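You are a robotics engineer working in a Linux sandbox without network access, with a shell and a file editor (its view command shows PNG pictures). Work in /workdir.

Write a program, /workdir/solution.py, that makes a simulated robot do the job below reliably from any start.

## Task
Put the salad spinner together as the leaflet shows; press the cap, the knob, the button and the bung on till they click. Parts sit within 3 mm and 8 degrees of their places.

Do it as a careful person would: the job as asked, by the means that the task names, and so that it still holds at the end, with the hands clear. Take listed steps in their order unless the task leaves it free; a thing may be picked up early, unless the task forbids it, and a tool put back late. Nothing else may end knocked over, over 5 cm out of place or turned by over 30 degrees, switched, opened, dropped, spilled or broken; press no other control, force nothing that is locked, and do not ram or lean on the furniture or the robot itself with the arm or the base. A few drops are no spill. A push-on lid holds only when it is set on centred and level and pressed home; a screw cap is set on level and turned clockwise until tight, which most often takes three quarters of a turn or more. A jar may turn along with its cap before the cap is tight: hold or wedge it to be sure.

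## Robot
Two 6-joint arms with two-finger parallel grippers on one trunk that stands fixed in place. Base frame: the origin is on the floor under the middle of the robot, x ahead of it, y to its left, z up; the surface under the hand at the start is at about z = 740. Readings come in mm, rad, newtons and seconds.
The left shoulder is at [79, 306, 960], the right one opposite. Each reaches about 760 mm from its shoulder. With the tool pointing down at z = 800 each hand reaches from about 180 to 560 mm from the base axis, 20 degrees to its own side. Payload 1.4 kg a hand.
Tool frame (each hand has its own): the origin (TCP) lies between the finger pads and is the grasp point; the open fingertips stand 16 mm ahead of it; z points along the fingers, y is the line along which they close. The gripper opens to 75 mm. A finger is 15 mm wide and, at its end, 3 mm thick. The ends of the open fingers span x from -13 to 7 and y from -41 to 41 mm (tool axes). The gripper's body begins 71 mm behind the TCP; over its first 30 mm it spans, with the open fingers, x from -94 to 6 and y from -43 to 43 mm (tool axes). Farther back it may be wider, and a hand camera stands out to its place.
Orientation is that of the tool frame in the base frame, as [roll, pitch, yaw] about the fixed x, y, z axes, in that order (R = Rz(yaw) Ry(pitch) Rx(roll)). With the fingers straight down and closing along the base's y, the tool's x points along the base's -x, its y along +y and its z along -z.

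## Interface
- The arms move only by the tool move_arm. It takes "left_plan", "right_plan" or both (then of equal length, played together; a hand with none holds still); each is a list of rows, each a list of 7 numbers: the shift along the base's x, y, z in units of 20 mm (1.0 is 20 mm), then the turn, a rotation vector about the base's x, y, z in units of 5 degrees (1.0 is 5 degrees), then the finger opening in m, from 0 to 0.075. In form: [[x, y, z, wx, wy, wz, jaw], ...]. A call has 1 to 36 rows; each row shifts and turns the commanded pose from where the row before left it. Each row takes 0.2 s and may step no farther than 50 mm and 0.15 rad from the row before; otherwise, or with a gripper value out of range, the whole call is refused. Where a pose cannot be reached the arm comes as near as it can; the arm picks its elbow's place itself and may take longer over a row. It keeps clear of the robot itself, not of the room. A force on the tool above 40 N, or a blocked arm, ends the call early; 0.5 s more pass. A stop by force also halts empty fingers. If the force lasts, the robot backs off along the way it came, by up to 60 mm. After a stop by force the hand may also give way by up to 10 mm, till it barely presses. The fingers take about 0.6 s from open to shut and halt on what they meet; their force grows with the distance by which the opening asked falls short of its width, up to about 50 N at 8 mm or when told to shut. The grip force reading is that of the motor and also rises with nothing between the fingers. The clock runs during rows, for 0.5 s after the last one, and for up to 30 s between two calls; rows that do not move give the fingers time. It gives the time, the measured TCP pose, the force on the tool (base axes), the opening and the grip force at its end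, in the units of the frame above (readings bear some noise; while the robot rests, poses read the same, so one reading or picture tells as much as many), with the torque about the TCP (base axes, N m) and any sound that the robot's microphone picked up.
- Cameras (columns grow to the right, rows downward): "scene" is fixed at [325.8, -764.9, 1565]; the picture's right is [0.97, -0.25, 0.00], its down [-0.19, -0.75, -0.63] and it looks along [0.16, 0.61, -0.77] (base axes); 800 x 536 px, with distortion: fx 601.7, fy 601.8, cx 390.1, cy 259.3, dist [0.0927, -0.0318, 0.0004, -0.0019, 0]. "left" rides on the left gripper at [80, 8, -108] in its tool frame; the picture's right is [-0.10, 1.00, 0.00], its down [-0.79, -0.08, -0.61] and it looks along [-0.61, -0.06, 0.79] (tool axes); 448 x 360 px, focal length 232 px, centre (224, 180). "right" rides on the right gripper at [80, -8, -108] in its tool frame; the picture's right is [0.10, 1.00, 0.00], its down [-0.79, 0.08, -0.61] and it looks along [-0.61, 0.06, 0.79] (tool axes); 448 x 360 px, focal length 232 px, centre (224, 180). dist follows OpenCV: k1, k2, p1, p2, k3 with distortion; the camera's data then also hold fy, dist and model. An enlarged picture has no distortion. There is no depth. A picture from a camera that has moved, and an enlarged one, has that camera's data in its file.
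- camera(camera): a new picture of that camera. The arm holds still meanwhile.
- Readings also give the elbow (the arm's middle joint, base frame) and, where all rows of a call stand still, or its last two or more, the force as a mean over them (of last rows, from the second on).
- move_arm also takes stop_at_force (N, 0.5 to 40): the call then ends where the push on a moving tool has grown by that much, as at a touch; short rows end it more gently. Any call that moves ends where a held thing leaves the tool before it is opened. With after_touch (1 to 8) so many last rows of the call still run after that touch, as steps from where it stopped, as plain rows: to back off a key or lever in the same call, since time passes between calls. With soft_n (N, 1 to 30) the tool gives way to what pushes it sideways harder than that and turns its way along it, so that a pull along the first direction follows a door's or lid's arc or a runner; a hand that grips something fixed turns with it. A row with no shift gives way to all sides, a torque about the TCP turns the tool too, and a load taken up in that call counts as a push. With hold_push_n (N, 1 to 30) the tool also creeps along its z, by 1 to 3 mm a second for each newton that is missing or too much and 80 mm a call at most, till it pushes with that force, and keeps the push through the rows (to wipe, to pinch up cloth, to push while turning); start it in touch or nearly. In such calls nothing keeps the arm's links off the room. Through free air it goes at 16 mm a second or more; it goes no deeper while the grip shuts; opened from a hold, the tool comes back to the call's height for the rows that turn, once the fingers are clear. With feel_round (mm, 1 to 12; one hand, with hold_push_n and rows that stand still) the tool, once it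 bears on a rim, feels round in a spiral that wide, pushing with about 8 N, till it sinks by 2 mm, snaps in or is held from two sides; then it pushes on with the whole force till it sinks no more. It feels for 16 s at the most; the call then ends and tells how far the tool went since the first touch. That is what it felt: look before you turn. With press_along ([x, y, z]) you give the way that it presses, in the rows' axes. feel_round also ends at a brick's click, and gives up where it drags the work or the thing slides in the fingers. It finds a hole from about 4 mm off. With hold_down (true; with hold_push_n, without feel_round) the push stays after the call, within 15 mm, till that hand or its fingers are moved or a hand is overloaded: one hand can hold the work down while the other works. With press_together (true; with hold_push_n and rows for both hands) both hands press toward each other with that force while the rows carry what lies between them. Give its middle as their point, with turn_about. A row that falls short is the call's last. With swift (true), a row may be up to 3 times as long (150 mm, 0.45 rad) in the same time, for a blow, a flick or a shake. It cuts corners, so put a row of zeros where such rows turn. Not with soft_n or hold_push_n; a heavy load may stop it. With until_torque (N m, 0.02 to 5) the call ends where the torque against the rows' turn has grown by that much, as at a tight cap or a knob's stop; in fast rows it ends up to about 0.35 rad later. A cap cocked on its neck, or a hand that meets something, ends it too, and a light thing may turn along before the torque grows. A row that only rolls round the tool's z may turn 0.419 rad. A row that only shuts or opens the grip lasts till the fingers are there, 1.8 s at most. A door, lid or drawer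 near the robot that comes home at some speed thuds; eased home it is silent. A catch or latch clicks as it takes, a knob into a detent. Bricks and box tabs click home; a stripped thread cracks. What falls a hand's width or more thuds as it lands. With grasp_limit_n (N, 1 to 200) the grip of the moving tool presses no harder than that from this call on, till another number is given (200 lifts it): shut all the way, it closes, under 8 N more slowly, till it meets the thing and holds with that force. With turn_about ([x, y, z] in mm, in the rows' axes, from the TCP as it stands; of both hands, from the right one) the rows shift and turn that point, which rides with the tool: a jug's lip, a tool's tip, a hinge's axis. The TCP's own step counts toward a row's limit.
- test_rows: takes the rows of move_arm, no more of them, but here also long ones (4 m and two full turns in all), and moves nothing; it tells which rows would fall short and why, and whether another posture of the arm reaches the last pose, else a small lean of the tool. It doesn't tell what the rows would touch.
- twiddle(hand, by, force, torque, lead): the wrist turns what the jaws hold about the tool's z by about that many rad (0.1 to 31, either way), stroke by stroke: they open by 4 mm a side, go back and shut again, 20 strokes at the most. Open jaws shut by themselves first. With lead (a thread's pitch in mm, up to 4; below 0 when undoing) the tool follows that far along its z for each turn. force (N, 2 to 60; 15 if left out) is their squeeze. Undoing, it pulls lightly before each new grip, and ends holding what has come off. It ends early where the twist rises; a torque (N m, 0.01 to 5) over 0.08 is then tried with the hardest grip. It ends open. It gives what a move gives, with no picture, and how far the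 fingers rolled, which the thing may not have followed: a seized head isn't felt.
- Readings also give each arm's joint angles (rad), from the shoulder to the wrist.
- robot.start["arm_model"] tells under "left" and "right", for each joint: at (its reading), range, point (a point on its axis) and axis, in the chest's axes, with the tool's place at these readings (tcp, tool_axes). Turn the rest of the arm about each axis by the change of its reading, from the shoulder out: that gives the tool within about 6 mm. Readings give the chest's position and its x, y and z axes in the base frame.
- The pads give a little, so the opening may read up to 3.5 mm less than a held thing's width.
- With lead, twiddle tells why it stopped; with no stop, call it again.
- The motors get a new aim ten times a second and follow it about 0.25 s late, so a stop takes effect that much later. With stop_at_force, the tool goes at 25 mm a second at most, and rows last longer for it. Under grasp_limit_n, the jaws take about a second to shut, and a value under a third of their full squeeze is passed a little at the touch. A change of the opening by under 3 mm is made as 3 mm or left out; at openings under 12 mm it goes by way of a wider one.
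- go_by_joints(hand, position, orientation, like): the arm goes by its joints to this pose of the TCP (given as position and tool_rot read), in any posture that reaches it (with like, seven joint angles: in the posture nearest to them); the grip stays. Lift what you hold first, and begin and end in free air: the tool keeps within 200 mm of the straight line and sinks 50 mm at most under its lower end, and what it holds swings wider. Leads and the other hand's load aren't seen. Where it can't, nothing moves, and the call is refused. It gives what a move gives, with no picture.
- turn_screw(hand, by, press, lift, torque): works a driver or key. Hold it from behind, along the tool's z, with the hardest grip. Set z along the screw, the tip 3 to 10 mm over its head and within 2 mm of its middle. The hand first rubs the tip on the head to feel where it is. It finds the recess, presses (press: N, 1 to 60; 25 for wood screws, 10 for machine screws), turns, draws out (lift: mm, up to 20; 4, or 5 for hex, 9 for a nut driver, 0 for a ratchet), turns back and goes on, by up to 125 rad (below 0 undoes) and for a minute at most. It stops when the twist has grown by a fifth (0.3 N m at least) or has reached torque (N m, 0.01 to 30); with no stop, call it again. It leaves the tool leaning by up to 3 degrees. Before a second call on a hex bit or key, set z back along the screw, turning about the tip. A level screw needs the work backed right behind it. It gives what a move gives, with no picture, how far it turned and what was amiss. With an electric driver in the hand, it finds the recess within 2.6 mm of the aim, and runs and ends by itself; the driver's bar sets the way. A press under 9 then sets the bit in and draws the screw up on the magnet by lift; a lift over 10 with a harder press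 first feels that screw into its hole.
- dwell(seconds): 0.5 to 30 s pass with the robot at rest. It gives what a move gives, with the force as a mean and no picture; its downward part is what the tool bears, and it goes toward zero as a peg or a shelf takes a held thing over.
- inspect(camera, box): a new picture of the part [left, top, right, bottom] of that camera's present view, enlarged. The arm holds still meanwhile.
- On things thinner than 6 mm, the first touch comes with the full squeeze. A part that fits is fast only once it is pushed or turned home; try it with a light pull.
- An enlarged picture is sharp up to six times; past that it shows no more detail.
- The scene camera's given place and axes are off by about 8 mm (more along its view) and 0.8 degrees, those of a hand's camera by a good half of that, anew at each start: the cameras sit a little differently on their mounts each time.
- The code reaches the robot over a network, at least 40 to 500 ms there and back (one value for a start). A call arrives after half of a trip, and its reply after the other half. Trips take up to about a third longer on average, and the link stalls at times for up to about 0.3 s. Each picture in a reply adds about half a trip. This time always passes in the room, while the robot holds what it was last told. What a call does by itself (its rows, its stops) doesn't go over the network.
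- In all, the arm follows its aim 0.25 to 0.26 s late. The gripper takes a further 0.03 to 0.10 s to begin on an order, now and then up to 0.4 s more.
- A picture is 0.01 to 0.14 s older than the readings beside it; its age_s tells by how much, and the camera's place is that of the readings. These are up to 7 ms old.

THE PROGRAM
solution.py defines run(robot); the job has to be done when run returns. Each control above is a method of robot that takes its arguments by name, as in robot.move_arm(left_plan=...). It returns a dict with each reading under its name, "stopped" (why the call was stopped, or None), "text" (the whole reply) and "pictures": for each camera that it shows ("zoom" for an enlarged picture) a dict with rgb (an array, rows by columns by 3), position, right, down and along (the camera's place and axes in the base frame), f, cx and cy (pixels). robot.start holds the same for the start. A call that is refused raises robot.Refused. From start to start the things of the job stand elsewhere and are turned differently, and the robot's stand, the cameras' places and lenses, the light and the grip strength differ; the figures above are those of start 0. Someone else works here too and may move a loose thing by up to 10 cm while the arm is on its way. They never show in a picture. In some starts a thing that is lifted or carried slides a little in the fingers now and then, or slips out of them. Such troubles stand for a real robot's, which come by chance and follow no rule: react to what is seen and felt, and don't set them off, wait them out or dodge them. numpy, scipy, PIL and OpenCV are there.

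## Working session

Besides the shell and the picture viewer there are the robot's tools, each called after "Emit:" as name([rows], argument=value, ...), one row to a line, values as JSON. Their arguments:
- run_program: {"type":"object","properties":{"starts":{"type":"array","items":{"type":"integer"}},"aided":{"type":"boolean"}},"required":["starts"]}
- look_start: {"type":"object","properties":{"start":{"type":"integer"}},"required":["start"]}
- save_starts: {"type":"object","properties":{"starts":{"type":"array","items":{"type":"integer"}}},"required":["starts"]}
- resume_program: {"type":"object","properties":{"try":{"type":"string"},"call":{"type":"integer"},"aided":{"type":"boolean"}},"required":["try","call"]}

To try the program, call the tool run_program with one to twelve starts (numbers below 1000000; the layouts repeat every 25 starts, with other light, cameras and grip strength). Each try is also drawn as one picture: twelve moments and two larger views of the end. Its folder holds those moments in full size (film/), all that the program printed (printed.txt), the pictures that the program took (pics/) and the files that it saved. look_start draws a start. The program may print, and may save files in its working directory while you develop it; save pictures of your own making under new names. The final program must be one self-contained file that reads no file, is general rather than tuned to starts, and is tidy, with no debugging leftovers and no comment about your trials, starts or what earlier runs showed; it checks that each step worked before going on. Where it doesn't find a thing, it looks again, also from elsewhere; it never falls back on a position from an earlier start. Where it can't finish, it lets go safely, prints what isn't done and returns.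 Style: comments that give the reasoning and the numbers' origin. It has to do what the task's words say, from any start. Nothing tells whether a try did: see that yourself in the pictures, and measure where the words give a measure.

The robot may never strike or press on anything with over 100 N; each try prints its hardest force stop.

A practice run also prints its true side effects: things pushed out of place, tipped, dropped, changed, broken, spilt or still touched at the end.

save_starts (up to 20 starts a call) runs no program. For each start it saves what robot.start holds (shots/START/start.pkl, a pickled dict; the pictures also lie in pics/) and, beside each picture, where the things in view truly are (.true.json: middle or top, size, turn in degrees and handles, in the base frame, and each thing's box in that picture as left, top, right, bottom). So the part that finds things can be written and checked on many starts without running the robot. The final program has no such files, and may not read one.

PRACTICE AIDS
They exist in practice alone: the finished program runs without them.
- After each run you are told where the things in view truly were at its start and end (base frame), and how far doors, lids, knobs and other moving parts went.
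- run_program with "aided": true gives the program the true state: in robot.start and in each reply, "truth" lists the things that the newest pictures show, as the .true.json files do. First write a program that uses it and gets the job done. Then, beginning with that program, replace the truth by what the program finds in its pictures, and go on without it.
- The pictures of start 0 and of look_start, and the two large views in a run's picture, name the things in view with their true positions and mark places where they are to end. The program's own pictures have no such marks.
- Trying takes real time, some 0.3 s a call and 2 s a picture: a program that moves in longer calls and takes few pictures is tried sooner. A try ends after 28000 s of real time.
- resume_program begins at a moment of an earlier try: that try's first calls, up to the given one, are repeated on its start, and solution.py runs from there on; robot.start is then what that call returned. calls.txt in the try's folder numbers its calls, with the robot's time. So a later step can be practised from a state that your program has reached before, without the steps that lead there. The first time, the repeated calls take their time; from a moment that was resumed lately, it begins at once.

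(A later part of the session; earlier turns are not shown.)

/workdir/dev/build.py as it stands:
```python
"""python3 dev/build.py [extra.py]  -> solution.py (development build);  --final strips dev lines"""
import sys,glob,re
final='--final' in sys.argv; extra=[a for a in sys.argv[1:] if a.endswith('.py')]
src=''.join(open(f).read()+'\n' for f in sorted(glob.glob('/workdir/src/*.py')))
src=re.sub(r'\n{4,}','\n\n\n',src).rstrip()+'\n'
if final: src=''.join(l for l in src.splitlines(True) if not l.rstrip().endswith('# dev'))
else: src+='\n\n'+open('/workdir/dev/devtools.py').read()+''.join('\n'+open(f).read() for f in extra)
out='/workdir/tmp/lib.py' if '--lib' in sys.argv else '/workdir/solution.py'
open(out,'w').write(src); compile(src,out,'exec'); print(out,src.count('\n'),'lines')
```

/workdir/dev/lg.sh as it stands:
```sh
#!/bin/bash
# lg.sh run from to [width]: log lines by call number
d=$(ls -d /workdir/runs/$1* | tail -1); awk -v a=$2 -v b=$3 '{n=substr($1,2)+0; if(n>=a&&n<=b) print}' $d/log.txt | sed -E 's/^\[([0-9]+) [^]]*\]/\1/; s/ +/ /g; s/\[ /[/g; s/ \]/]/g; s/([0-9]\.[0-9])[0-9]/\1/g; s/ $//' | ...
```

```bash
cd /workdir; cat src/50_planning.py; cat src/75_searching.py
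```

```text
# ======================================================================================
# Choosing grips, postures and paths
# ======================================================================================

TRUNK_X, TRUNK_TOP = 190.0, 975.0  # test_rows finds the robot's own trunk in the way short of these
SPINS = about(2, np.arange(0, 360, 10) * DEG)


def strain(arm, T):
    """The cost of the arm's posture at each tool pose; infinite out of reach."""
    q = arm.joints(T)
    room = np.minimum(q - JOINT_LOW, JOINT_HIGH - q).min(-1)
    cost = 0.06 / (np.maximum(room, 0) + 0.03) + 0.15 * q[..., 5] ** 2 + 0.5 * q[..., 4] ** 2
    return np.where(room > 0.04, cost, np.inf)


def body_points(arm):
    """Points all over a hand and along its forearm."""
    points = [(a + b) / 2 for piece in hand_pieces(round(arm.width))
              for a, b in itertools.combinations_with_replacement(piece.corners, 2)]
    _, _, elbow, wrist, *_ = links_at(arm.side, arm.q)
    # The robot keeps its arms farther apart than their shapes call for.
    star = np.r_[np.eye(3), -np.eye(3)]
    hand = put(arm.pose, points)[:, None] + 22 * star[np.arange(len(points)) % 6, None]
    forearm = np.linspace(elbow[:3, 3], wrist[:3, 3], 8)[:, None] + 65 * star
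    return np.r_[hand.reshape(-1, 3), forearm.reshape(-1, 3)]


class Obstacles:
    """What a hand has to keep clear of: clouds of points, the table with its boards, the trunk."""

    def __init__(self, clouds, boards=None):
        self.points, self.boards = np.vstack([np.zeros((0, 3)), *clouds]), boards

    def floor(self, points):
        z = np.full(len(points), TABLE_Z if self.boards else BOARD_Z)
        for board in self.boards:
            z[np.all(np.abs(put(board, points)[:, :2]) < BOARD_HALF + 2, axis=1)] = BOARD_Z
        return z

    def gaps(self, T, pieces):
        """Each piece's distance from the clouds, and from table and trunk, up to 40 mm."""
        points = (self.points - T[:3, 3]) @ T[:3, :3]
        points = points[np.abs(points - [0, 0, -90]).max(1) < 240]
        gaps = np.full((2, len(pieces)), 40.0)
        for i, piece in enumerate(pieces):
            offset = points - piece.middle
            near = points[np.einsum("ni,ni->n", offset, offset) < (piece.size + 25) ** 2]
            gaps[0, i] = piece.distance(near).min(initial=40)
            if self.boards is not None:
                corners = put(T, piece.corners)
                below = corners[:, 2] - (self.floor(corners) if corners[:, 2].min() < BOARD_Z + 25 else BOARD_Z)
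                trunk = np.maximum(corners[:, 0] - np.interp(corners[:, 2], [800, 880], [TRUNK_X - 30, TRUNK_X]),
                                   corners[:, 2] - TRUNK_TOP)
                gaps[1, i] = min(below.min() - piece.pad, trunk.min(), 40)
        return gaps

    def crowding(self, T, width, lifts=(0,)):
        """The cost of how near the hand comes to things at T and above it; infinite if it touches."""
        gaps = np.full((2, 8), 40.0)
        for lift in lifts:
            gaps = np.minimum(gaps, self.gaps(raised(T, lift), hand_pieces(round(width))))
            if gaps.min() < 0.5:
                return np.inf
        gaps[1, :4] += 5  # the fingertips are meant to come near the table
        blind = self.gaps(T, [SIGHT])[0, 0] < 0
        return 2 * np.exp(-gaps[:, :4] / 2.5).sum() + 2 * np.exp(-gaps[:, 4:] / 6).sum() + 1.5 * blind


class Grip:
    """A way to hold a part: the tool's poses in the part's frame, one for each spin about its axis."""

    def __init__(self, kind, hold, width, cost):
        self.kind, self.holds, self.width, self.cost = kind, SPINS @ hold, width, cost

    def free(self):
        """At which spins the opened hand stays clear of the part itself."""
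        own, pieces = Obstacles([SHAPES[self.kind].cloud]), hand_pieces(round(self.width + 2 * LEAST_GAP))
        holds = self.holds if self.kind in LEAFLET_YAW else self.holds[:1]
        return np.resize([own.gaps(hold, pieces).min() > 0.4 for hold in holds], len(SPINS))


LEAST_GAP = 4.5  # between each opened finger and the part
LEAFLET_YAW = {"lid": -90 * DEG, "wheel": -140 * DEG}  # as seen "from above"; both spin freely
# Where a part can be held: (width, least height of the fingertips, top of that stretch, cost),
# and for a pinch on a wall, that wall's radius and flare.
HOLDS = {
    "bowl": [(3, 80, 100, 0, 84.8, 10.8 * DEG)],
    "basket": [(18, 8, 20, 0), (2.2, 60, 78, 3, 73.2, 11.6 * DEG)],
    "plate": [(12, 42, 73, 0)],
    "lid": [(5, 12.5, 22, 0, 50.5, 0)],
    "sun": [(18.8, 11, 19, 0)],
    "planet": [(14, 11.8, 19, 0), (29, 2, 10, 0.7)],
    "wheel": [(24, 27, 37, 0)],
    "collar": [(22, 1.5, 9, 0)],
    "knob": [(22.8, 31, 44, 0)],
    "cap": [(24, 2, 12, 0)],
    "plunger": [(12, 13, 23, 0)],
    "button": [(30, 8, 20, 0)],
    "bung": [(12.6, 11, 22, 0)],
}


def hand_across(lean, depth):
    """A tool that leans by this much against the z axis, its fingertips at height 0, and the
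    axis through the middle of the fingers' lowest `depth` mm."""
    hand = leaning(0, lean) @ pose(-PAD)
    if abs(lean) > 75 * DEG:  # from the side, the pad's own point serves
        return raised(hand, 6)
    corners = put(hand, [(6, 0, -20), (6, 0, 16)] + [(x, 0, z) for z, x, _ in FINGER[:2]])
    outline = np.linspace(corners[:-1], corners[1:], 60).reshape(-1, 3)
    tip = outline[outline[:, 2] < outline[:, 2].min() + depth / 2]
    return pose(-np.array([(tip[:, 0].min() + tip[:, 0].max()) / 2, 0, tip[:, 2].min()])) @ hand


@functools.cache
def grips_for(kind):
    """The fingers close square to the part's axis and lean by any angle; a lying part can
    also be taken by its two ends."""
    shape, grips = SHAPES[kind], []
    small = not shape.large
    leans = [*range(-60, 71, 5), *range(80, 131, 10), *range(-130, -60, 10)] if small else range(-30, 51, 5)
    for (width, low, top, cost, *wall), lean in itertools.product(HOLDS[kind], leans):
        hand = hand_across(lean * DEG, min(top - low, 11))
        for radius, flare in (wall, np.negative(wall)) if wall else [(0, 0)]:
            grips.append(Grip(kind, pose((0, radius, low)) @ about(0, -flare) @ hand, width,
                              cost + 0.5 * min(lean / 45 - 0.3, 1.5, key=abs) ** 2))
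        if small and abs(lean) >= 40 and top - low > 9.5:  # a shallower hold, for a part beside a board
            grips.append(Grip(kind, grips[-1].holds[0] @ pose(-2.5 * UP), width, grips[-1].cost + 2))
    if small:
        grips.append(Grip(kind, pose(shape.middle) @ about(0, np.pi / 2) @ pose(-PAD), shape.height, 2))
    return grips


class Station:
    """A pose at which a part is picked up or set down, and what each grip costs there.

    The hand has to be able to rise from it by `rise`, and may let go at any of `drops` above it."""

    def __init__(self, T, obstacles, rise=25, drops=(0,)):
        self.pose, self.obstacles, self.rise, self.drops = T, obstacles, rise, drops
        self.bound, self.cost = functools.cache(self.bound), functools.cache(self.cost)

    def bound(self, arm, grip):
        """The cost of the arm's posture alone, at each spin."""
        tools = self.pose @ grip.holds
        return strain(arm, np.array([tools, raised(tools, self.rise)])).max(0)

    def cost(self, arm, grip):
        """The whole cost at each spin, and the drop that it takes."""
        costs, drops = np.full(len(SPINS), np.inf), np.zeros(len(SPINS))
        for i in np.flatnonzero(np.isfinite(self.bound(arm, grip))):
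            for drop in self.drops:
                cost = self.bound(arm, grip)[i] + 0.12 * drop
                if cost < costs[i]:
                    cost += self.obstacles.crowding(self.pose @ grip.holds[i], grip.width + 2 * LEAST_GAP,
                                                    np.linspace(drop, max(self.rise, drop), 3))
                    if cost < costs[i]:
                        costs[i], drops[i] = cost, drop
        return costs, drops


class Carry:
    """The cheapest way for one hand to take a part from one station to another."""

    def __init__(self, arms, kind, source, target, limit=40.0, yaw=None):
        self.cost, self.arm, self.source, self.target = limit, None, source, target
        options = []
        for arm, grip in itertools.product(arms, grips_for(kind)):
            bound = grip.cost + source.bound(arm, grip).min()
            if bound < limit:
                options.append((bound + target.bound(arm, grip).min(), arm, grip))
        # A part whose yaw shows is turned as the leaflet has it, where that costs little.
        turns = yaw_of(target.pose) + (np.arange(len(SPINS)) - np.arange(len(SPINS))[:, None]) * 10 * DEG
        askew = 0 if yaw is None else 1.5 * np.minimum(np.abs(wrap(turns - yaw)), 2)
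        for bound, arm, grip in sorted(options, key=lambda option: option[0]):
            if bound >= self.cost:
                break
            if not grip.free.any():
                continue
            taking = np.where(grip.free, grip.cost + source.cost(arm, grip)[0], np.inf)
            if taking.min() + target.bound(arm, grip).min() < self.cost:
                setting, drops = target.cost(arm, grip)
                costs = taking[:, None] + setting + askew
                i, j = np.unravel_index(costs.argmin(), costs.shape)
                if costs[i, j] < self.cost:
                    self.cost, self.arm, self.grip, self.drop = costs[i, j], arm, grip, drops[j]
                    self.take, self.leave = grip.holds[i], grip.holds[j]

    def __bool__(self):
        return self.arm is not None


def free_spots(part, obstacles):
    """Level places on and between the boards where the part would stand clear of all else:
    rows of (x, y, z, the room left around it)."""
    corners = np.vstack([put(inverse(board), np.array(BOARD.lines)[:, 0]) for board in obstacles.boards])
    shape, spots = part.shape, []
    foot = norm(shape.cloud[shape.cloud[:, 2] < 9, :2]).max() if shape.large else shape.size
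    ring = (foot + 4) * SPINS[::3, :3, 0]
    area = Convex([(x, y, z) for x, y, _ in corners for z in (0, 2000)])  # surely all table
    others = cKDTree(obstacles.points)
    for x, y in itertools.product(*(np.arange(low, high, 15) for low, high in zip(corners.min(0)[:2], corners.max(0)))):
        levels = obstacles.floor(ring + (x, y, 0))
        if np.ptp(levels) == 0 and area.distance(ring + (x, y, 1000)).max() < 0.2 * foot:
            room = others.query(shape.cloud[::9] + (x, y, levels[0]), distance_upper_bound=70)[0].min()
            spots.append((x, y, levels[0], min(room, 70)))
    return np.array([spot for spot in spots if spot[3] > 8]).reshape(-1, 4)


def rests_for(part, obstacles):
    """A few stations at which the part can be put by to change the grip or the hand."""
    spots, rests = free_spots(part, obstacles), []
    for wanted in (330, 0), (400, 0), (400, 200), (400, -200), (380, 380), (380, -380), (500, 100), (500, -100):
        if not len(spots):
            break
        x, y, z, _ = spots[np.argmin(norm(spots[:, :2] - wanted) - 2.5 * spots[:, 3])]
        spots = spots[norm(spots[:, :2] - (x, y)) > 40]
        rests.append(pose((x, y, z)))
        if not part.shape.large and tilt_of(part.pose) > 55 * DEG:  # it may as well lie, along an arm's reach
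            for side, head in itertools.product(ARM_BASE, (1, -1)):
                way = np.arctan2(y - ARM_BASE[side][1], x - ARM_BASE[side][0])
                rests.append(pose((x, y, z + part.shape.radius)) @ about(2, way) @ about(1, head * np.pi / 2)
                             @ pose(-part.shape.middle))
    return [Station(T, obstacles) for T in rests]


def taking_cost(arms, part, obstacles, limit):
    """The least cost of picking the part up at all."""
    source = Station(part.pose, obstacles)
    for arm, grip in sorted(itertools.product(arms, grips_for(part.kind)), key=lambda option: option[1].cost):
        if grip.cost + source.bound(arm, grip).min() < limit and grip.free.any():
            limit = min(limit, grip.cost + source.cost(arm, grip)[0][grip.free].min())
    return limit


def plan_carry(arms, part, source, target):
    """The first carry on the cheapest way between two stations: straight there, or by way of a rest."""
    yaw = LEAFLET_YAW.get(part.kind)
    best = Carry(arms, part.kind, source, target, yaw=yaw)
    total, detour = best.cost, 6  # putting a part by is worth avoiding, but not at any price
    if total > detour + 5:
        for rest in rests_for(part, source.obstacles):
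            first = Carry(arms, part.kind, source, rest, total - detour - 2)
            second = first and Carry(arms, part.kind, rest, target, total - detour - first.cost, yaw)
            if second:
                best, total = first, first.cost + second.cost + detour
    if not best:
        raise Trouble(f"no grip takes the {part.name} to its place")
    best.total = total  # dev
    return best


def lifted(arm, T, height):
    """The posture with the tool so far above T, or as near to that as the arm gets."""
    return np.clip(arm.joints(raised(T, height), 0.4), JOINT_LOW + 0.04, JOINT_HIGH - 0.04)


def path_to(arm, goal, obstacles):
    """Joint postures from here to the true tool pose goal: up, across and down, as low as is safe."""
    pieces = hand_pieces(round(max(arm.width, arm.jaw)))
    if arm.load:
        pieces = pieces + [Convex(put(arm.load.local, arm.load.shape.cloud[::5]), 2)]
    options = []
    for height in (None, 830, 870, 910, 950, 990, 1040, 1100):
        stops = [arm.q, arm.joints(goal)]
        if height:
            if height < min(arm.pose[2, 3], goal[2, 3]):
                continue
            stops[1:1] = [lifted(arm, T, max(height - T[2, 3], 0)) for T in (arm.pose, goal)]
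        path = np.vstack([np.linspace(a, b, int(np.abs(b - a).max() / 0.05) + 2)[1:]
                          for a, b in itertools.pairwise(stops)])
        poses = np.array([arm.pose] + [arm.truly(q) for q in path])
        lengths = norm(np.diff(poses[:, :3, 3], axis=0))
        gaps = np.array([obstacles.gaps(T, pieces).min() for T in poses[1:]])
        if gaps.min() > min(0, gaps[-1] - 1, obstacles.gaps(arm.pose, pieces).min() - 1):
            options.append(((lengths + 2) @ (1 + 40 * np.exp(-gaps / 7)), path))
            if gaps.min() > 25:
                break
    if not options:
        raise Trouble(f"the {arm.side} hand has no free way there")
    return min(options, key=lambda option: option[0])[1]


def viewpoints(arm, points, obstacles, hidden_from, dip, besides):
    """The best few tool poses from which the arm's camera sees these points, looking down by about
    `dip` and across the lines of sight `besides`; hidden_from(eye, points) tells which are covered."""
    middle, mount = points.mean(0), arm.camera.local[:3, 3]
    way = np.arctan2(*(middle - ARM_BASE[arm.side])[1::-1])
    # The lines of sight pass over or between the open fingers.
    heading, lean, up, aside, far = np.array(list(itertools.product(
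        range(-75, 76, 25), range(0, 80, 13), (18, 33), (-20, 0, 20), (210, 280, 360, 460)))).T
    tools = leaning(way + heading * DEG, lean * DEG)
    rays = (tools @ about(1, -up * DEG) @ about(0, aside * DEG))[:, :3, 2]
    eyes = middle - far[:, None] * rays
    tools[:, :3, 3] = eyes - tools[:, :3, :3] @ mount
    alike = np.max([np.abs(rays @ other) for other in besides] + [0 * far], axis=0)
    bounds = strain(arm, tools) + far / 200 + 4 * alike ** 2 + 8 * (rays[:, 2] + np.sin(dip)) ** 2
    bounds[tools[:, 2, 3] < TABLE_Z + 70] = np.inf
    found = []
    for i in np.argsort(bounds)[:250]:
        if bounds[i] > (found[5][0] if len(found) > 5 else 12):
            break
        gap = obstacles.gaps(tools[i], hand_pieces(75)).min()
        if gap > 20:
            found = sorted(found + [(bounds[i] + (40 - gap) / 15 + 7 * hidden_from(eyes[i], points).mean(), i)])
    return [tools[i] for _, i in found[:6]]

# ======================================================================================
# Looking round
# ======================================================================================


def survey(bench):
    """Finds the boards and the parts, and learns on the way how the arms differ from their readings."""
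    large = [part for part in bench.parts if part.shape.large]
    for arm in bench.arms:
        bench.park(arm)
    view = bench.shoot(bench.scene)
    spot(bench, view, large)
    slopes = board_slopes(bench, view)
    for arm in bench.arms:
        base = ARM_BASE[arm.side]
        near = sorted((part.middle for part in large if part.known), key=lambda middle: norm(middle - base))
        aim = np.mean(near[:2] or [(450, base[1] / 2, BOARD_Z)], axis=0)
        checks = 0
        # Four postures that between them turn every joint: (heading, lean, distance, opening).
        for heading, lean, far, opening in (0, 5, 340, 75), (45, 20, 300, 40), (-40, 10, 320, 75), (10, 42, 330, 55):
            T = leaning(np.arctan2(*(aim - base)[1::-1]) + np.sign(base[1]) * heading * DEG, lean * DEG)
            eye = T @ arm.camera.local
            T[:3, 3] = aim - eye[:3, 3] - far * unit(eye[:3, :3] @ [0, -0.2, 1])  # just over the fingers
            T[2, 3], arm.jaw = max(T[2, 3], 910), opening  # 70 mm above the tallest part
            if np.isfinite(strain(arm, T)):
                with contextlib.suppress(Trouble):
                    bench.travel(arm, T)
            if checks < 3:
                checks += bench.check_fingers(arm)
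            view = bench.shoot(arm.camera)
            if bench.take_bearings(view):
                slopes += board_slopes(bench, view)
            spot(bench, view, large)
        bench.park(arm)
    if not search(bench, large):
        raise Trouble("not all of the large parts are to be seen")
    find_boards(bench, slopes)
    view = bench.shoot(bench.scene)
    for thing in bench.boards + large:
        bench.measure(view, thing)
    for part in large:
        settle(bench, part)
    search(bench, bench.parts)  # what is not found now may show once the large parts are gone


def search(bench, parts):
    """Looks for those of the parts that are not known; tells whether all have been found.

    The cameras first look from where they are. Then a hand takes its camera to wherever the
    table has been seen least, beginning near where a lost part was last."""
    grid = MAP[::12, ::12].reshape(-1, 3)
    grid = grid[bench.in_area(grid)]
    grid[:, 2] = bench.ground(grid) + 8
    unseen = np.ones(len(grid))
    for part in parts:
        if not part.known and part.pose[2, 3]:
            unseen += 12 * np.exp(-0.5 * (norm(grid[:, :2] - part.middle[:2]) / 80) ** 2)
    neighbours = norm(grid[:, None] - grid) < 70

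    def look(view, worth):
        spot(bench, view, parts)
        eye = view.camera.pose
        seen = view.shows(put(inverse(eye), grid), 12) & ~bench.cover(view.camera)(eye[:3, 3], grid)
        # Under half a pixel to the mm, a small part is easily missed.
        unseen[seen] *= 1 - worth * ramp(view.f / norm(grid[seen] - eye[:3, 3]), 0.25, 0.6)

    for arm in bench.arms:
        if not all(part.known for part in parts) and bench.in_area(arm.pose[:3, 3]):
            look(bench.shoot(arm.camera), 0.6)
    for turn in range(12):
        if all(part.known for part in parts):
            return True
        if turn % 6 == 0:
            for arm in bench.arms:
                bench.park(arm)
            view = bench.shoot(bench.scene)
            bench.take_bearings(view)
            look(view, 0.8)
            continue
        patch = neighbours[np.argmax(neighbours @ unseen ** 2)]
        patch &= unseen > 0.5 * unseen[patch].max()
        for arm in sorted(bench.arms, key=lambda arm: norm(grid[patch].mean(0) - ARM_BASE[arm.side])):
            bench.park(bench.other(arm))
            if view := bench.bring_camera(arm, grid[patch], 70 * DEG):
                look(view, 0.85)
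                break
        unseen[patch] *= 0.5
    return all(part.known for part in parts)


def check_work(bench, cameras):
    """Makes sure of where the bowl is, with all that is on it: someone may have moved it."""
    bowl = bench.part("bowl")
    work = [part for part in bench.parts if part.shape.large and part.rides_on(bowl)][::-1]
    views = []
    for camera in cameras:
        views.append(bench.shoot(camera))
        if sum(bench.measure(views[-1], part) for part in work):
            return
    DEV.note("WORK MOVED?")  # dev
    for view in views:
        before = bench.belief.cov.copy()
        bowl.doubt(spread((40, 40, 0.2), (0.2, 0.2, 20)))
        fit = max((bench.fit(view, part) for part in work), key=lambda fit: fit.match * fit.good)
        if fit.good and fit.match > 0.6:
            bench.belief.learn(fit.J, fit.info, fit.pull)
            for part in work[::-1]:
                if part.kind in LEAFLET_YAW:
                    part.local = inverse(part.parent.pose) @ best_spins(view, part.shape, part.pose)[0]
                    part.doubt(spread(0, (0, 0, 5)))
                bench.measure(view, part)
            return
        bench.belief.cov = before
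    raise Trouble("the bowl is not to be seen")
```

```bash
cd /workdir; cat dev/devtools.py; python3 dev/build.py
```

```text
"""development helpers, exec'd into the program's namespace"""
import time, pickle, os, sys, json
np.set_printoptions(precision=2, suppress=True, linewidth=170)
TRUE={'spinner bowl':'bowl','spinner basket':'basket','drive plate':'plate','spinner lid':'lid','small gear':'sun','planet gear':'planet','crank wheel':'wheel','spacer collar':'collar','brake plunger':'plunger','centre cap':'cap','crank knob':'knob','brake button':'button','bung':'bung','basket board':'board','gear board':'board'}
def overlay(view, items, scale=2, im=None):
    if im is None: im=cv2.resize(view.rgb,None,fx=scale,fy=scale,interpolation=cv2.INTER_CUBIC)[...,::-1].copy()
    for u,col in items:
        for p in (u+.5)*scale-.5: cv2.circle(im,(int(p[0]*16),int(p[1]*16)),15,col,-1,cv2.LINE_AA,4)
    return im
class Dev:
    def __init__(s): s.f=None; s.n=0; s.t=0; s.view=None; s.t0=time.time(); s.keep=True; s.quiet=False; s.last=None
    def note(s,*a):
        if s.quiet: return
        if s.f is None: s.f=open('log.txt','a',buffering=1)
        print(f'[{s.n} {s.t:.0f}s r{time.time()-s.t0:.0f}]',*a,file=s.f)
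    def asked(s,b,control,args,r):
        s.flush(); s.n+=1; s.t=r.get('time',s.t); s.last=r; s.bench=b
        if r.get('truth'): s.newest=r['truth']
        for p in r.get('pictures',{}).values(): s.pic=p
        if control=='test_rows' and 'every row' not in r['text']: s.note('test',r['text'][:200])
        if control=='move_arm':
            for side in('left','right'):
                if side+'_plan' in args:
                    o={k:v for k,v in args.items() if 'plan' not in k}; pl=np.array(args[side+'_plan']); d=pl[:,:3].sum(0)*20
                    extra=[l for l in r['text'].split('\n') if not l.startswith(('time','left_','right_','chest')) and l!=r['stopped'] and 'truth' not in l[:20] and 'pics/' not in l and 'joints allow' not in l]
                    s.note('move',side[0],len(pl),d,'->',np.array(r[side+'_position']),'F',np.array(r[side+'_contact_force']),'w',r[side+'_width'],r[side+'_finger_force'],*[f'{k}={v}' for k,v in o.items() if k!='press_along'],(r['stopped'] or '').split(';')[0],*extra)
    def fitted(s,b,view,thing,fit):
        if s.quiet: return
        if view is not s.view: s.flush(); s.view=view; s.items=[]; s.names=[]; s.vn=s.n; s.recs=[]; s.vpic=s.pic
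        name=thing.name if thing else 'fingers'
        if fit.count:
            u=fit.sample(fit.pose,5)[0]; s.items.append((u,(255,0,255) if fit.good else (0,0,255)))
            d=both(view.camera.pose[:3,:3])@step_to(fit.pose,fit.guess)
            s.note(f'  fit {view.camera.name} px{fit.px:.1f} {name} m{fit.match:.2f} n{fit.count} s{fit.surprise:.1f}',('LOOSE' if hasattr(fit,'loose') else 'ok') if fit.good else 'BAD','d',d[:3],d[3:]/DEG)
        else: s.note(f'  fit {view.camera.name} {name} not visible')
        s.names.append(f'{name} {fit.match:.2f}')
        s.recs.append(dict(kind=thing.kind if thing else None,guess=fit.guess,cov=fit.cov,pose=fit.pose,good=fit.good,match=fit.match,count=fit.count,
            held=bool(thing and isinstance(thing.parent,Arm)),cam=view.camera.pose,parts=[(p.kind,p.pose,p is thing) for p in b.parts if p.known],arms=[(a.side,a.pose,a.width,a.q) for a in b.arms]))
    def hyp(s,kind,T,fit,score):
        if getattr(s,'verbose',0): print('    hyp',kind,T[:3,3],T[:3,2],f'm{fit.match:.2f} n{fit.count} sc{score:.2f}')
    def sighted(s,b,view,kind,point,best):
        s.note('clue',view.camera.name,kind,point,'->',best.kind,round(best.score,2),*([] if best.pose is None else [best.pose[:3,3],f'tilt {tilt_of(best.pose)/DEG:.0f}']))
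        s.sight=getattr(s,'sight',[])+[(view,kind,point,best)]; s.sight=s.sight[-40 if s.quiet else -1:]
        if best.score<=SURE_SMALL and not s.quiet:
            os.makedirs('v',exist_ok=True); cv2.imwrite(f'v/{s.n:04d}x.jpg',view.rgb[...,::-1],[1,85])
    def flush(s):
        if s.view is None: return
        im=overlay(s.view,s.items,2 if s.view.extent[0]<500 else 1.4); cv2.putText(im,f'{s.vn} '+', '.join(s.names),(4,18),0,.55,(0,255,255),1,cv2.LINE_AA)
        os.makedirs('v',exist_ok=True); cv2.imwrite(f'v/{s.vn:04d}{s.view.camera.name[0]}.jpg',im,[1,80])
        if s.keep:
            pic=dict(s.vpic); pic['rgb']=cv2.imencode('.jpg',pic['rgb'],[1,96,cv2.IMWRITE_JPEG_SAMPLING_FACTOR,0x111111])[1]
            pickle.dump((s.view.camera.name,pic,s.recs),open(f'v/{s.vn:04d}.pkl','wb'))
        s.view=None
    def snap(s,b,camera,point=None,radius=None,tag=''):
        v=b.shoot(camera,point,radius); os.makedirs('v',exist_ok=True); cv2.imwrite(f'v/{s.n:04d}{tag}.jpg',v.rgb[...,::-1],[1,90]); return v
def true_pose(t):
    c=np.array(t['centre'],float); k=TRUE[t['name']]
    if k=='board': return pose([c[0],c[1],748],rotation([0,0,(t['yaw']+90)*DEG]))
    return pose([c[0],c[1],t['foot_top_z'][0] if not t['tilt'] else c[2]-t['size'][2]/2],rotation([0,0,t.get('yaw',0)*DEG]))
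def seed_from_truth(b,truth):
    for t in truth:
        k=TRUE.get(t['name'])
        if not k: continue
        T=true_pose(t); same=[p for p in b.parts+b.boards if p.kind==k]
        if any(p.known and norm(p.pose[:2,3]-T[:2,3])<15 for p in same): continue
        free=[p for p in same if not p.known]
        if free:
            free[0].reset(T,spread((3,3,.15),(.1,.1,2)) if not t['tilt'] else spread(3,(20,20,1))); free[0].known=True
DEV=Dev()
class _P(pickle.Pickler):
    def persistent_id(s,o):
        if o is s.robot: return 'robot'
        if o is BOARD: return 'BOARD'
        for k,v in SHAPES.items():
            if o is v: return 'shape:'+k
        if isinstance(o,type) and globals().get(o.__name__) is o and o.__module__==Bench.__module__: return 'class:'+o.__name__
class _U(pickle.Unpickler):
    def persistent_load(s,p):
        if p=='robot': return s.robot
        if p=='BOARD': return BOARD
        k,n=p.split(':'); return SHAPES[n] if k=='shape' else globals()[n]
def checkpoint(b,tag,extra=None):
    os.makedirs('ck',exist_ok=True)
    with open(f'ck/{DEV.n:04d}_{tag}.pkl','wb') as f:
        p=_P(f); p.robot=b.robot; p.dump((b,DEV.n,extra))
def restore(robot,path):
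    import glob
    with open(sorted(glob.glob('/workdir/runs/'+path))[0],'rb') as f:
        u=_U(f); u.robot=robot; b,DEV.n,extra=u.load()
    return b,extra
def truth_of(kind):
    return [(t['centre'],t.get('tilt'),t.get('foot_top_z')) for t in getattr(DEV,'newest',[]) if TRUE.get(t['name'])==kind]
def _at(tag,seat):
    M=inverse(seat.pose)@seat.part.pose
    DEV.note(' ',tag,'at',seat.pose[:3,:3]@M[:3,3],f'slant {tilt_of(M)/DEG:.1f} doubt {seat.doubt():.2f}')
DEV.at=_at
RESUME=None
def _planned(part,c,target):
    T=c.source.pose@c.take; U=c.target.pose@c.leave
    DEV.note('=====',part.name,'' if c.target is target else f'REST {c.target.pose[:3,3]} t{tilt_of(c.target.pose)/DEG:.0f}',c.arm.side,'from',part.middle.round(),f't{tilt_of(part.pose)/DEG:.0f} lean {180-tilt_of(T)/DEG:.0f}>{180-tilt_of(U)/DEG:.0f} w {c.grip.width} drop {c.drop} cost {c.cost:.1f}/{c.total:.1f}')
DEV.planned=_planned
def _truth(b,part=None):
    if part is None: DEV.note('FOUND',*[f"{p.kind}{p.middle.round()}t{tilt_of(p.pose)/DEG:.0f}" if p.known else p.kind+' MISSING' for p in b.parts+b.boards])
    else: DEV.note('truth',truth_of(part.kind),truth_of('bowl'))
DEV.truth=_truth
/workdir/solution.py 2303 lines
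```

Emit:
run_program(starts=[76,77], aided=true)

```text
start 76: the program ran to its end; ended at 599 s after 504 calls; force stops 0; side effects: none; picture: runs/021_start76/film.png
truly, at the start (base frame, mm): spinner bowl middle [508.0, 40.0, 790.0], turned -90.0 degrees; spinner basket middle [586.0, 380.0, 787.0], turned -90.0 degrees; drive plate middle [430.0, 256.0, 785.0], turned -90.0 degrees; spinner lid middle [570.0, -283.0, 761.0], turned -90.0 degrees; small gear middle [617.0, -115.0, 757.0], turned 20.0 degrees; planet gear middle [573.0, -128.0, 757.0], turned -90.0 degrees; planet gear middle [498.0, -118.0, 757.0], turned -8.0 degrees; planet gear middle [428.0, -91.0, 757.0], turned 43.0 degrees; crank wheel middle [386.0, -325.0, 768.0], turned 119.0 degrees; spacer collar middle [433.0, -208.0, 752.0], turned -90.0 degrees; brake plunger middle [623.0, 69.0, 751.0], turned 112.0 degrees; centre cap middle [373.0, -142.0, 755.0], turned -52.0 degrees; crank knob middle [638.0, 160.0, 754.0], turned -140.0 degrees; brake button middle [453.0, 428.0, 759.0], turned -90.0 degrees; bung middle [367.0, 460.0, 759.0], turned -176.0 degrees; gear board middle [508.0, -238.0, 744.0], turned -90.0 degrees
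truly, at the end (base frame, mm): spinner bowl middle [458.0, 2.0, 790.0], turned -100.0 degrees; drive plate middle [458.0, 2.0, 862.0], turned -121.0 degrees; spinner lid middle [458.0, 2.0, 846.0], turned -88.0 degrees; small gear middle [457.0, 2.0, 853.0], turned 39.0 degrees; planet gear middle [573.0, -128.0, 757.0], turned -90.0 degrees; planet gear middle [484.0, 4.0, 853.0], turned -96.0 degrees; planet gear middle [428.0, -91.0, 757.0], turned 43.0 degrees; crank wheel middle [386.0, -325.0, 768.0], turned 119.0 degrees; spacer collar middle [433.0, -208.0, 752.0], turned -90.0 degrees; brake plunger middle [623.0, 69.0, 751.0], turned 112.0 degrees; centre cap middle [373.0, -142.0, 755.0], turned -52.0 degrees; crank knob middle [638.0, 160.0, 754.0], turned -140.0 degrees; brake button middle [453.0, 428.0, 759.0], turned -90.0 degrees; bung middle [367.0, 460.0, 759.0], turned -176.0 degrees; checked napkin middle [437.0, -521.0, 765.0], its own corners [[418.0, -581.0, 741.0], [520.0, -509.0, 742.0], [496.0, -581.0, 787.0], [345.0, -535.0, 741.0]], 17% lying open
Fitting the planet: the right hand has no free way there.
Fitting the planet: the right hand has no free way there.
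Fitting the planet: the right hand has no free way there.
Fitting the planet: the right hand has no free way there.
Fitting the planet: the right hand has no free way there.
Fitting the planet: the right hand has no free way there.
Giving up: the planet could not be fitted.
Not fitted: planet, planet, wheel, collar, cap, knob, plunger, button, bung.

start 77: the program ran to its end; ended at 1274 s after 897 calls; force stops 0; side effects: none; picture: runs/021_start77/film.png
truly, at the start (base frame, mm): spinner bowl middle [408.0, -10.0, 790.0], turned -90.0 degrees; spinner basket middle [561.0, 340.0, 787.0], turned -28.0 degrees; drive plate middle [313.0, 209.0, 785.0], turned -93.0 degrees; spinner lid middle [470.0, -333.0, 761.0], turned -90.0 degrees; small gear middle [556.0, -153.0, 757.0], turned 175.0 degrees; planet gear middle [473.0, -178.0, 757.0], turned -90.0 degrees; planet gear middle [397.0, -182.0, 757.0], turned -167.0 degrees; planet gear middle [255.0, -156.0, 757.0], turned -93.0 degrees; crank wheel middle [287.0, -393.0, 768.0], turned -69.0 degrees; spacer collar middle [328.0, -244.0, 752.0], turned -99.0 degrees; brake plunger middle [484.0, 135.0, 759.0], turned -175.0 degrees; centre cap middle [283.0, -224.0, 755.0], turned 143.0 degrees; crank knob middle [530.0, 51.0, 751.0], turned 105.0 degrees; brake button middle [292.0, 431.0, 757.0], turned -109.0 degrees; bung middle [253.0, 359.0, 759.0], turned -158.0 degrees; gear board middle [408.0, -288.0, 744.0], turned -90.0 degrees
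truly, at the end (base frame, mm): spinner bowl middle [408.0, -10.0, 790.0], turned -90.0 degrees; spinner lid middle [409.0, -9.0, 846.0], turned -89.0 degrees; crank wheel middle [409.0, -8.0, 864.0], turned -144.0 degrees; spacer collar middle [409.0, -8.0, 885.0], turned -92.0 degrees; brake plunger middle [410.0, 61.0, 864.0], turned -162.0 degrees; centre cap middle [409.0, -8.0, 898.0], turned -173.0 degrees; crank knob middle [381.0, -28.0, 894.0], turned -176.0 degrees; brake button middle [292.0, 431.0, 757.0], turned -109.0 degrees; bung middle [253.0, 359.0, 759.0], turned -158.0 degrees; checked napkin middle [337.0, -571.0, 765.0], its own corners [[318.0, -631.0, 741.0], [420.0, -560.0, 742.0], [396.0, -631.0, 787.0], [244.0, -585.0, 741.0]], 17% lying open
Fitting the plunger: the plunger has not come to rest in its place.
Fitting the plunger: the plunger is not where it was.
Fitting the plunger: the plunger is nowhere to be seen.
Fitting the plunger: the plunger is nowhere to be seen.
Giving up: the plunger could not be fitted.
Not fitted: plunger, button, bung.
```

```bash
cd /workdir; dev/lg.sh 021_start76 0 999 200 | grep -E "=====|TROUBLE|truth|hindr|WORK|ENTRY|CAUGHT"; echo; dev/lg.sh 021_start77 0 999 200 | grep -E "=====|TROUBLE|truth|hindr|WORK|ENTRY|CAUGHT"; ls runs/021_start76/ck runs/021_start77/ck
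```

```text
115 hindrance here 27.47035160879873 ['sun', 'planet', 'knob', 'plunger']
115 hindrance [453.8 2.6 740.] 3.81289304056833
115 hindrance [453.8 47.6 740.] 3.94158697188549
115 hindrance [453.8 77.6 740.] 4.40550301329377
115 hindrance [408.8 17.6 740.] 4.31418930193772
115 hindrance [408.8 47.6 740.] 4.29137032370038
115 hindrance [408.8 77.6 740.] 4.41064921809426
144 hindrance here 3.21757345930054 ['sun', 'planet', 'planet', 'knob', 'plunger']
144 ===== basket left from [579. 382. 786.] t0 lean 15>15 w 18 drop 0.0 cost 0.7/0.7
184 truth [([458.0, 3.0, 791.0], 0, [752.0, 830.0])] [([458.0, 2.0, 790.0], 0, [740.0, 840.0])]
184 ===== plate left from [424. 258. 785.] t0 lean 20>20 w 12 drop 0.0 cost 0.2/0.2
233 truth [([459.0, 4.0, 862.0], 0, [825.0, 899.0])] [([458.0, 2.0, 790.0], 0, [740.0, 840.0])]
233 ===== lid right from [567. -281. 762.] t0 lean 30>30 w 5 drop 0.0 cost 0.5/0.5
282 ENTRY FAILED
328 truth [([458.0, 3.0, 846.0], 0, [833.0, 860.0])] [([458.0, 2.0, 790.0], 0, [740.0, 840.0])]
328 ===== sun right from [613. -113. 758.] t0 lean 35>36 w 18.8 drop 2.0 cost 1.0/1.0
375 ENTRY FAILED
397 ENTRY FAILED
428 truth [([458.0, 2.0, 853.0], 0, [844.0, 863.0])] [([458.0, 2.0, 790.0], 0, [740.0, 840.0])]
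428 ===== planet right from [494. -116. 757.] t0 lean 35>35 w 14 drop 1.0 cost 3.4/3.4
476 ENTRY FAILED
500 truth [([573.0, -128.0, 757.0], 0, [748.0, 767.0]), ([484.0, 4.0, 853.0], 0, [844.0, 863.0]), ([428.0, -91.0, 757.0], 0, [748.0, 767.0])] [([458.0, 2.0, 790.0], 0, [740.0, 840.0])]
500 ===== planet right from [424. -89. 757.] t1 lean 25>25 w 14 drop 1.0 cost 5.4/5.4
502 TROUBLE the right hand has no free way there
502 ===== planet right from [424. -89. 757.] t1 lean 25>25 w 14 drop 1.0 cost 5.4/5.4
502 TROUBLE the right hand has no free way there
502 ===== planet right from [424. -89. 757.] t1 lean 25>25 w 14 drop 1.0 cost 5.4/5.4
502 TROUBLE the right hand has no free way there
502 ===== planet right from [424. -89. 757.] t1 lean 25>25 w 14 drop 1.0 cost 5.4/5.4
502 TROUBLE the right hand has no free way there
502 ===== planet right from [424. -89. 757.] t1 lean 25>25 w 14 drop 1.0 cost 5.4/5.4
502 TROUBLE the right hand has no free way there
502 ===== planet right from [424. -89. 757.] t1 lean 25>25 w 14 drop 1.0 cost 5.4/5.4
502 TROUBLE the right hand has no free way there

59 hindrance here 4.130387073700075 ['sun', 'planet', 'knob', 'plunger']
59 ===== basket left from [570. 345. 785.] t0 lean 10>10 w 18 drop 0.0 cost 0.6/0.6
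102 truth [([409.0, -10.0, 791.0], 0, [752.0, 830.0])] [([408.0, -10.0, 790.0], 0, [740.0, 840.0])]
102 ===== plate left from [321. 215. 785.] t0 lean 15>15 w 12 drop 0.0 cost 0.3/0.3
145 truth [([409.0, -8.0, 862.0], 0, [825.0, 899.0])] [([408.0, -10.0, 790.0], 0, [740.0, 840.0])]
145 ===== lid right from [477. -329. 761.] t0 lean 20>20 w 5 drop 0.0 cost 0.4/0.4
219 truth [([408.0, -9.0, 846.0], 0, [833.0, 860.0])] [([408.0, -10.0, 790.0], 0, [740.0, 840.0])]
219 ===== sun right from [563. -148. 758.] t0 lean 25>25 w 18.8 drop 2.0 cost 0.9/0.9
279 truth [([409.0, -9.0, 853.0], 0, [844.0, 863.0])] [([408.0, -10.0, 790.0], 0, [740.0, 840.0])]
279 ===== planet right from [262. -152. 758.] t0 lean 5>5 w 14 drop 1.0 cost 2.2/2.2
319 CAUGHT
328 truth [([473.0, -178.0, 757.0], 0, [748.0, 767.0]), ([397.0, -182.0, 757.0], 0, [748.0, 767.0]), ([434.0, -9.0, 853.0], 0, [844.0, 863.0])] [([408.0, -10.0, 790.0], 0, [740.0, 840.0])]
328 ===== planet right from [480. -174. 757.] t0 lean 10>10 w 14 drop 1.0 cost 1.0/1.0
368 ENTRY FAILED
396 truth [([396.0, 13.0, 853.0], 0, [844.0, 863.0]), ([435.0, -8.0, 853.0], 0, [844.0, 863.0])] [([408.0, -10.0, 790.0], 0, [740.0, 840.0])]
396 ===== planet right from [404. -178. 757.] t0 lean 35>35 w 14 drop 1.0 cost 0.8/0.8
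439 truth [([396.0, 13.0, 853.0], 0, [844.0, 863.0]), ([398.0, -32.0, 853.0], 0, [844.0, 863.0]), ([435.0, -8.0, 853.0], 0, [844.0, 863.0])] [([408.0, -10.0, 790.0], 0, [740.0, 840.0])]
439 ===== wheel right from [294. -389. 769.] t0 lean 15>15 w 24 drop 1.0 cost 1.5/1.5
492 truth [([410.0, -9.0, 864.0], 0, [844.0, 885.0])] [([408.0, -10.0, 790.0], 0, [740.0, 840.0])]
492 ===== collar right from [335. -240. 753.] t0 lean 10>10 w 22 drop 2.0 cost 1.7/1.7
533 truth [([410.0, -10.0, 885.0], 0, [881.0, 890.0])] [([408.0, -10.0, 790.0], 0, [740.0, 840.0])]
533 ===== cap left from [290. -220. 756.] t0 lean 25>25 w 24 drop 0.0 cost 1.0/1.0
588 truth [([410.0, -10.0, 898.0], 0, [890.0, 905.0])] [([408.0, -10.0, 790.0], 0, [740.0, 840.0])]
588 ===== knob REST [353.1 370.4 759.4] t90 left from [537. 56. 750.] t82 lean 40>30 w 22.8 drop 0.0 cost 4.3/12.3
611 ===== knob left from [377. 377. 759.] t84 lean 29>54 w 22.8 drop 0.0 cost 1.6/1.6
673 truth [([381.0, -27.0, 894.0], 0, [869.0, 918.0])] [([408.0, -10.0, 790.0], 0, [740.0, 840.0])]
673 ===== plunger left from [491. 140. 759.] t0 lean 5>5 w 12 drop 5.0 cost 1.9/1.9
725 CAUGHT
735 CAUGHT
746 CAUGHT
759 TROUBLE the plunger has not come to rest in its place
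759 ===== plunger left from [420. 65. 859.] t8 lean 11>10 w 12 drop 5.0 cost 3.1/3.1
766 TROUBLE the plunger is not where it was
826 TROUBLE the plunger is nowhere to be seen
895 TROUBLE the plunger is nowhere to be seen
runs/021_start76/ck:
0115_room.pkl
0144_basket.pkl
0178_on_basket.pkl
0184_plate.pkl
0227_on_plate.pkl
0233_lid.pkl
0321_on_lid.pkl
0328_sun.pkl
0416_on_sun.pkl
0428_planet.pkl
0493_on_planet.pkl
0500_planet.pkl

runs/021_start77/ck:
0059_basket.pkl
0059_room.pkl
0096_on_basket.pkl
0102_plate.pkl
0140_on_plate.pkl
0145_lid.pkl
0209_on_lid.pkl
0219_sun.pkl
0267_on_sun.pkl
0279_planet.pkl
0315_on_planet.pkl
0328_planet.pkl
0389_on_planet.pkl
0396_planet.pkl
0433_on_planet.pkl
0439_wheel.pkl
0480_on_wheel.pkl
0492_collar.pkl
0526_on_collar.pkl
0533_cap.pkl
0578_on_cap.pkl
0588_knob.pkl
0650_on_knob.pkl
0673_plunger.pkl
0719_on_plunger.pkl
```

```bash
cd /workdir; dev/lg.sh 021_start76 470 504 170 | tail -50
```

```text
483 seen at [-0.3 -2.7 19.3] slant 0.8 doubt 0.1
484 move r 1 [0.4 2.6 -0.8] -> [486.1 -2.3 886.] F [-3.9 -2.7 -1.3] w 12.5 56.8
484 steer 18.5 at [1.6 -0.7 18.8] slant 0.8 doubt 0.3
485 fit right px5.3 lid m0.8 n393 s3.9 ok d [-0.3 0.7 0.0] [0.0 -0.0 0.0]
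485 fit right px4.9 planet m0.9 n32 s0.2 ok d [0.0 0.0 -0.0] [0.1 0.0 0.]
486 fit scene px3.4 lid m0.7 n648 s0.1 ok d [-0.0 -0.0 0.0] [-0. -0.0 0.]
486 fit scene planet not visible
487 fit left px3.9 lid m0.7 n593 s0.1 ok d [-0.0 -0.0 -0.0] [0.0 0.0 -0.0]
487 fit left px4.0 planet m0.8 n33 s0.2 ok d [-0.1 -0.0 0.0] [0.0 -0.0 -0.0]
487 seen at [1.5 -1.1 18.6] slant 0.8 doubt 0.1
488 move r 1 [-1.4 1.1 -0.6] -> [485.5 -1.8 886.1] F [-1.8 -1.9 -1.] w 12.5 56.7
488 steer 18.0 at [1.3 -0.9 18.9] slant 0.8 doubt 0.2
489 move r 1 [-1.2 0.8 -0.9] -> [484.2 -0. 886.] F [-0.5 -1.8 -0.3] w 12.5 56.8
489 steer 18.0 at [-0.1 1.0 18.8] slant 0.8 doubt 0.4
490 move r 1 [0.2 -1.0 -0.8] -> [483.2 -1.8 883.9] F [-0.1 -0.3 0.4] w 12.5 57.0
490 steer 18.0 at [-1.7 -0.1 16.6] slant 1.1 doubt 0.4
491 move r 1 [1.3 -0.1 -2.0] -> [483.4 -2.9 882.8] F [2.6 2.3 1.9] w 12.5 57.1
491 steer 14.6 at [-1.5 -0.3 15.7] slant 0.1 doubt 0.4
492 move r 1 [1.5 0.2 -2.] -> [484.3 -3.1 878.5] F [-2.5 -1.8 -0.2] w 12.5 57.2
492 steer 13.8 at [-0.6 -0.5 11.4] slant 0.3 doubt 0.5
493 move r 1 [0.6 0.4 -1.1] -> [484.4 -3. 877.3] F [-3.3 -2.7 -0.6] w 12.5 57.2
493 steer 10.3 at [-0.5 -0.5 10.2] slant 0.3 doubt 0.5
494 move r 2 [0.5 0.5 -7.] -> [484.9 -2.4 872.4] F [-0.2 -0.1 1.6] w 12.5 57.3
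494 steer 3.2 at [0.0 0.0 5.3] slant 0.4 doubt 0.5
495 move r 1 [-0.0 -0.0 -4.] -> [485. -2.6 868.5] F [-1.4 -0.2 1.1] w 12.5 56.8
495 steer 1.3 at [0.0 -0.1 1.3] slant 0.5 doubt 0.5
496 move r 2 [0. 0. 0.] -> [484.8 -2.2 867.1] F [1.8 -0.2 2.4] w 22.4 0.0
497 move r 6 [0.2 -0.3 32.5] -> [487.7 -0.7 895.] F [0.2 -0.2 -1.6] w 22.4 0.0
498 fit right px5.2 lid m0.8 n489 s2.4 ok d [-0.2 -0.3 1.0] [0.0 -0.1 -0.0]
498 fit right px4.7 planet m0.8 n43 s1.5 ok d [0.1 0.5 0.2] [0.3 0.0 0.1]
499 fit scene px3.3 lid m0.7 n715 s0.9 ok d [-0.5 0.1 -0.0] [-0.0 0.0 -0.0]
499 fit scene planet not visible
500 fit left px3.8 lid m0.7 n792 s1.0 ok d [-0.1 0.0 -0.3] [0.0 0.1 -0.0]
500 fit left px3.8 planet m0.8 n107 s0.9 ok d [0.2 0. -0.3] [-0.3 0.0 0.0]
500 seen at [0.3 0.4 0.0] slant 0.1 doubt 0.1
500 truth [([573.0, -128.0, 757.0], 0, [748.0, 767.0]), ([484.0, 4.0, 853.0], 0, [844.0, 863.0]), ([428.0, -91.0, 757.0], 0, [748.0, 767.0])] [([458.0, 2.0, 790.0], 0, [7
500 ===== planet right from [424. -89. 757.] t1 lean 25>25 w 14 drop 1.0 cost 5.4/5.4
502 move l 26 [-426.8 435.1 34.2] -> [77. 576.7 1009.8] F [-0.2 1.7 0.8] w 74.9 0.0
502 TROUBLE the right hand has no free way there
502 ===== planet right from [424. -89. 757.] t1 lean 25>25 w 14 drop 1.0 cost 5.4/5.4
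502 TROUBLE the right hand has no free way there
502 ===== planet right from [424. -89. 757.] t1 lean 25>25 w 14 drop 1.0 cost 5.4/5.4
502 TROUBLE the right hand has no free way there
502 ===== planet right from [424. -89. 757.] t1 lean 25>25 w 14 drop 1.0 cost 5.4/5.4
502 TROUBLE the right hand has no free way there
502 ===== planet right from [424. -89. 757.] t1 lean 25>25 w 14 drop 1.0 cost 5.4/5.4
502 TROUBLE the right hand has no free way there
502 ===== planet right from [424. -89. 757.] t1 lean 25>25 w 14 drop 1.0 cost 5.4/5.4
502 TROUBLE the right hand has no free way there
504 move r 27 [-399.0 -545.1 106.5] -> [85. -544.9 1004.6] F [0.4 -1.8 1.6] w 31.7 0.1
```

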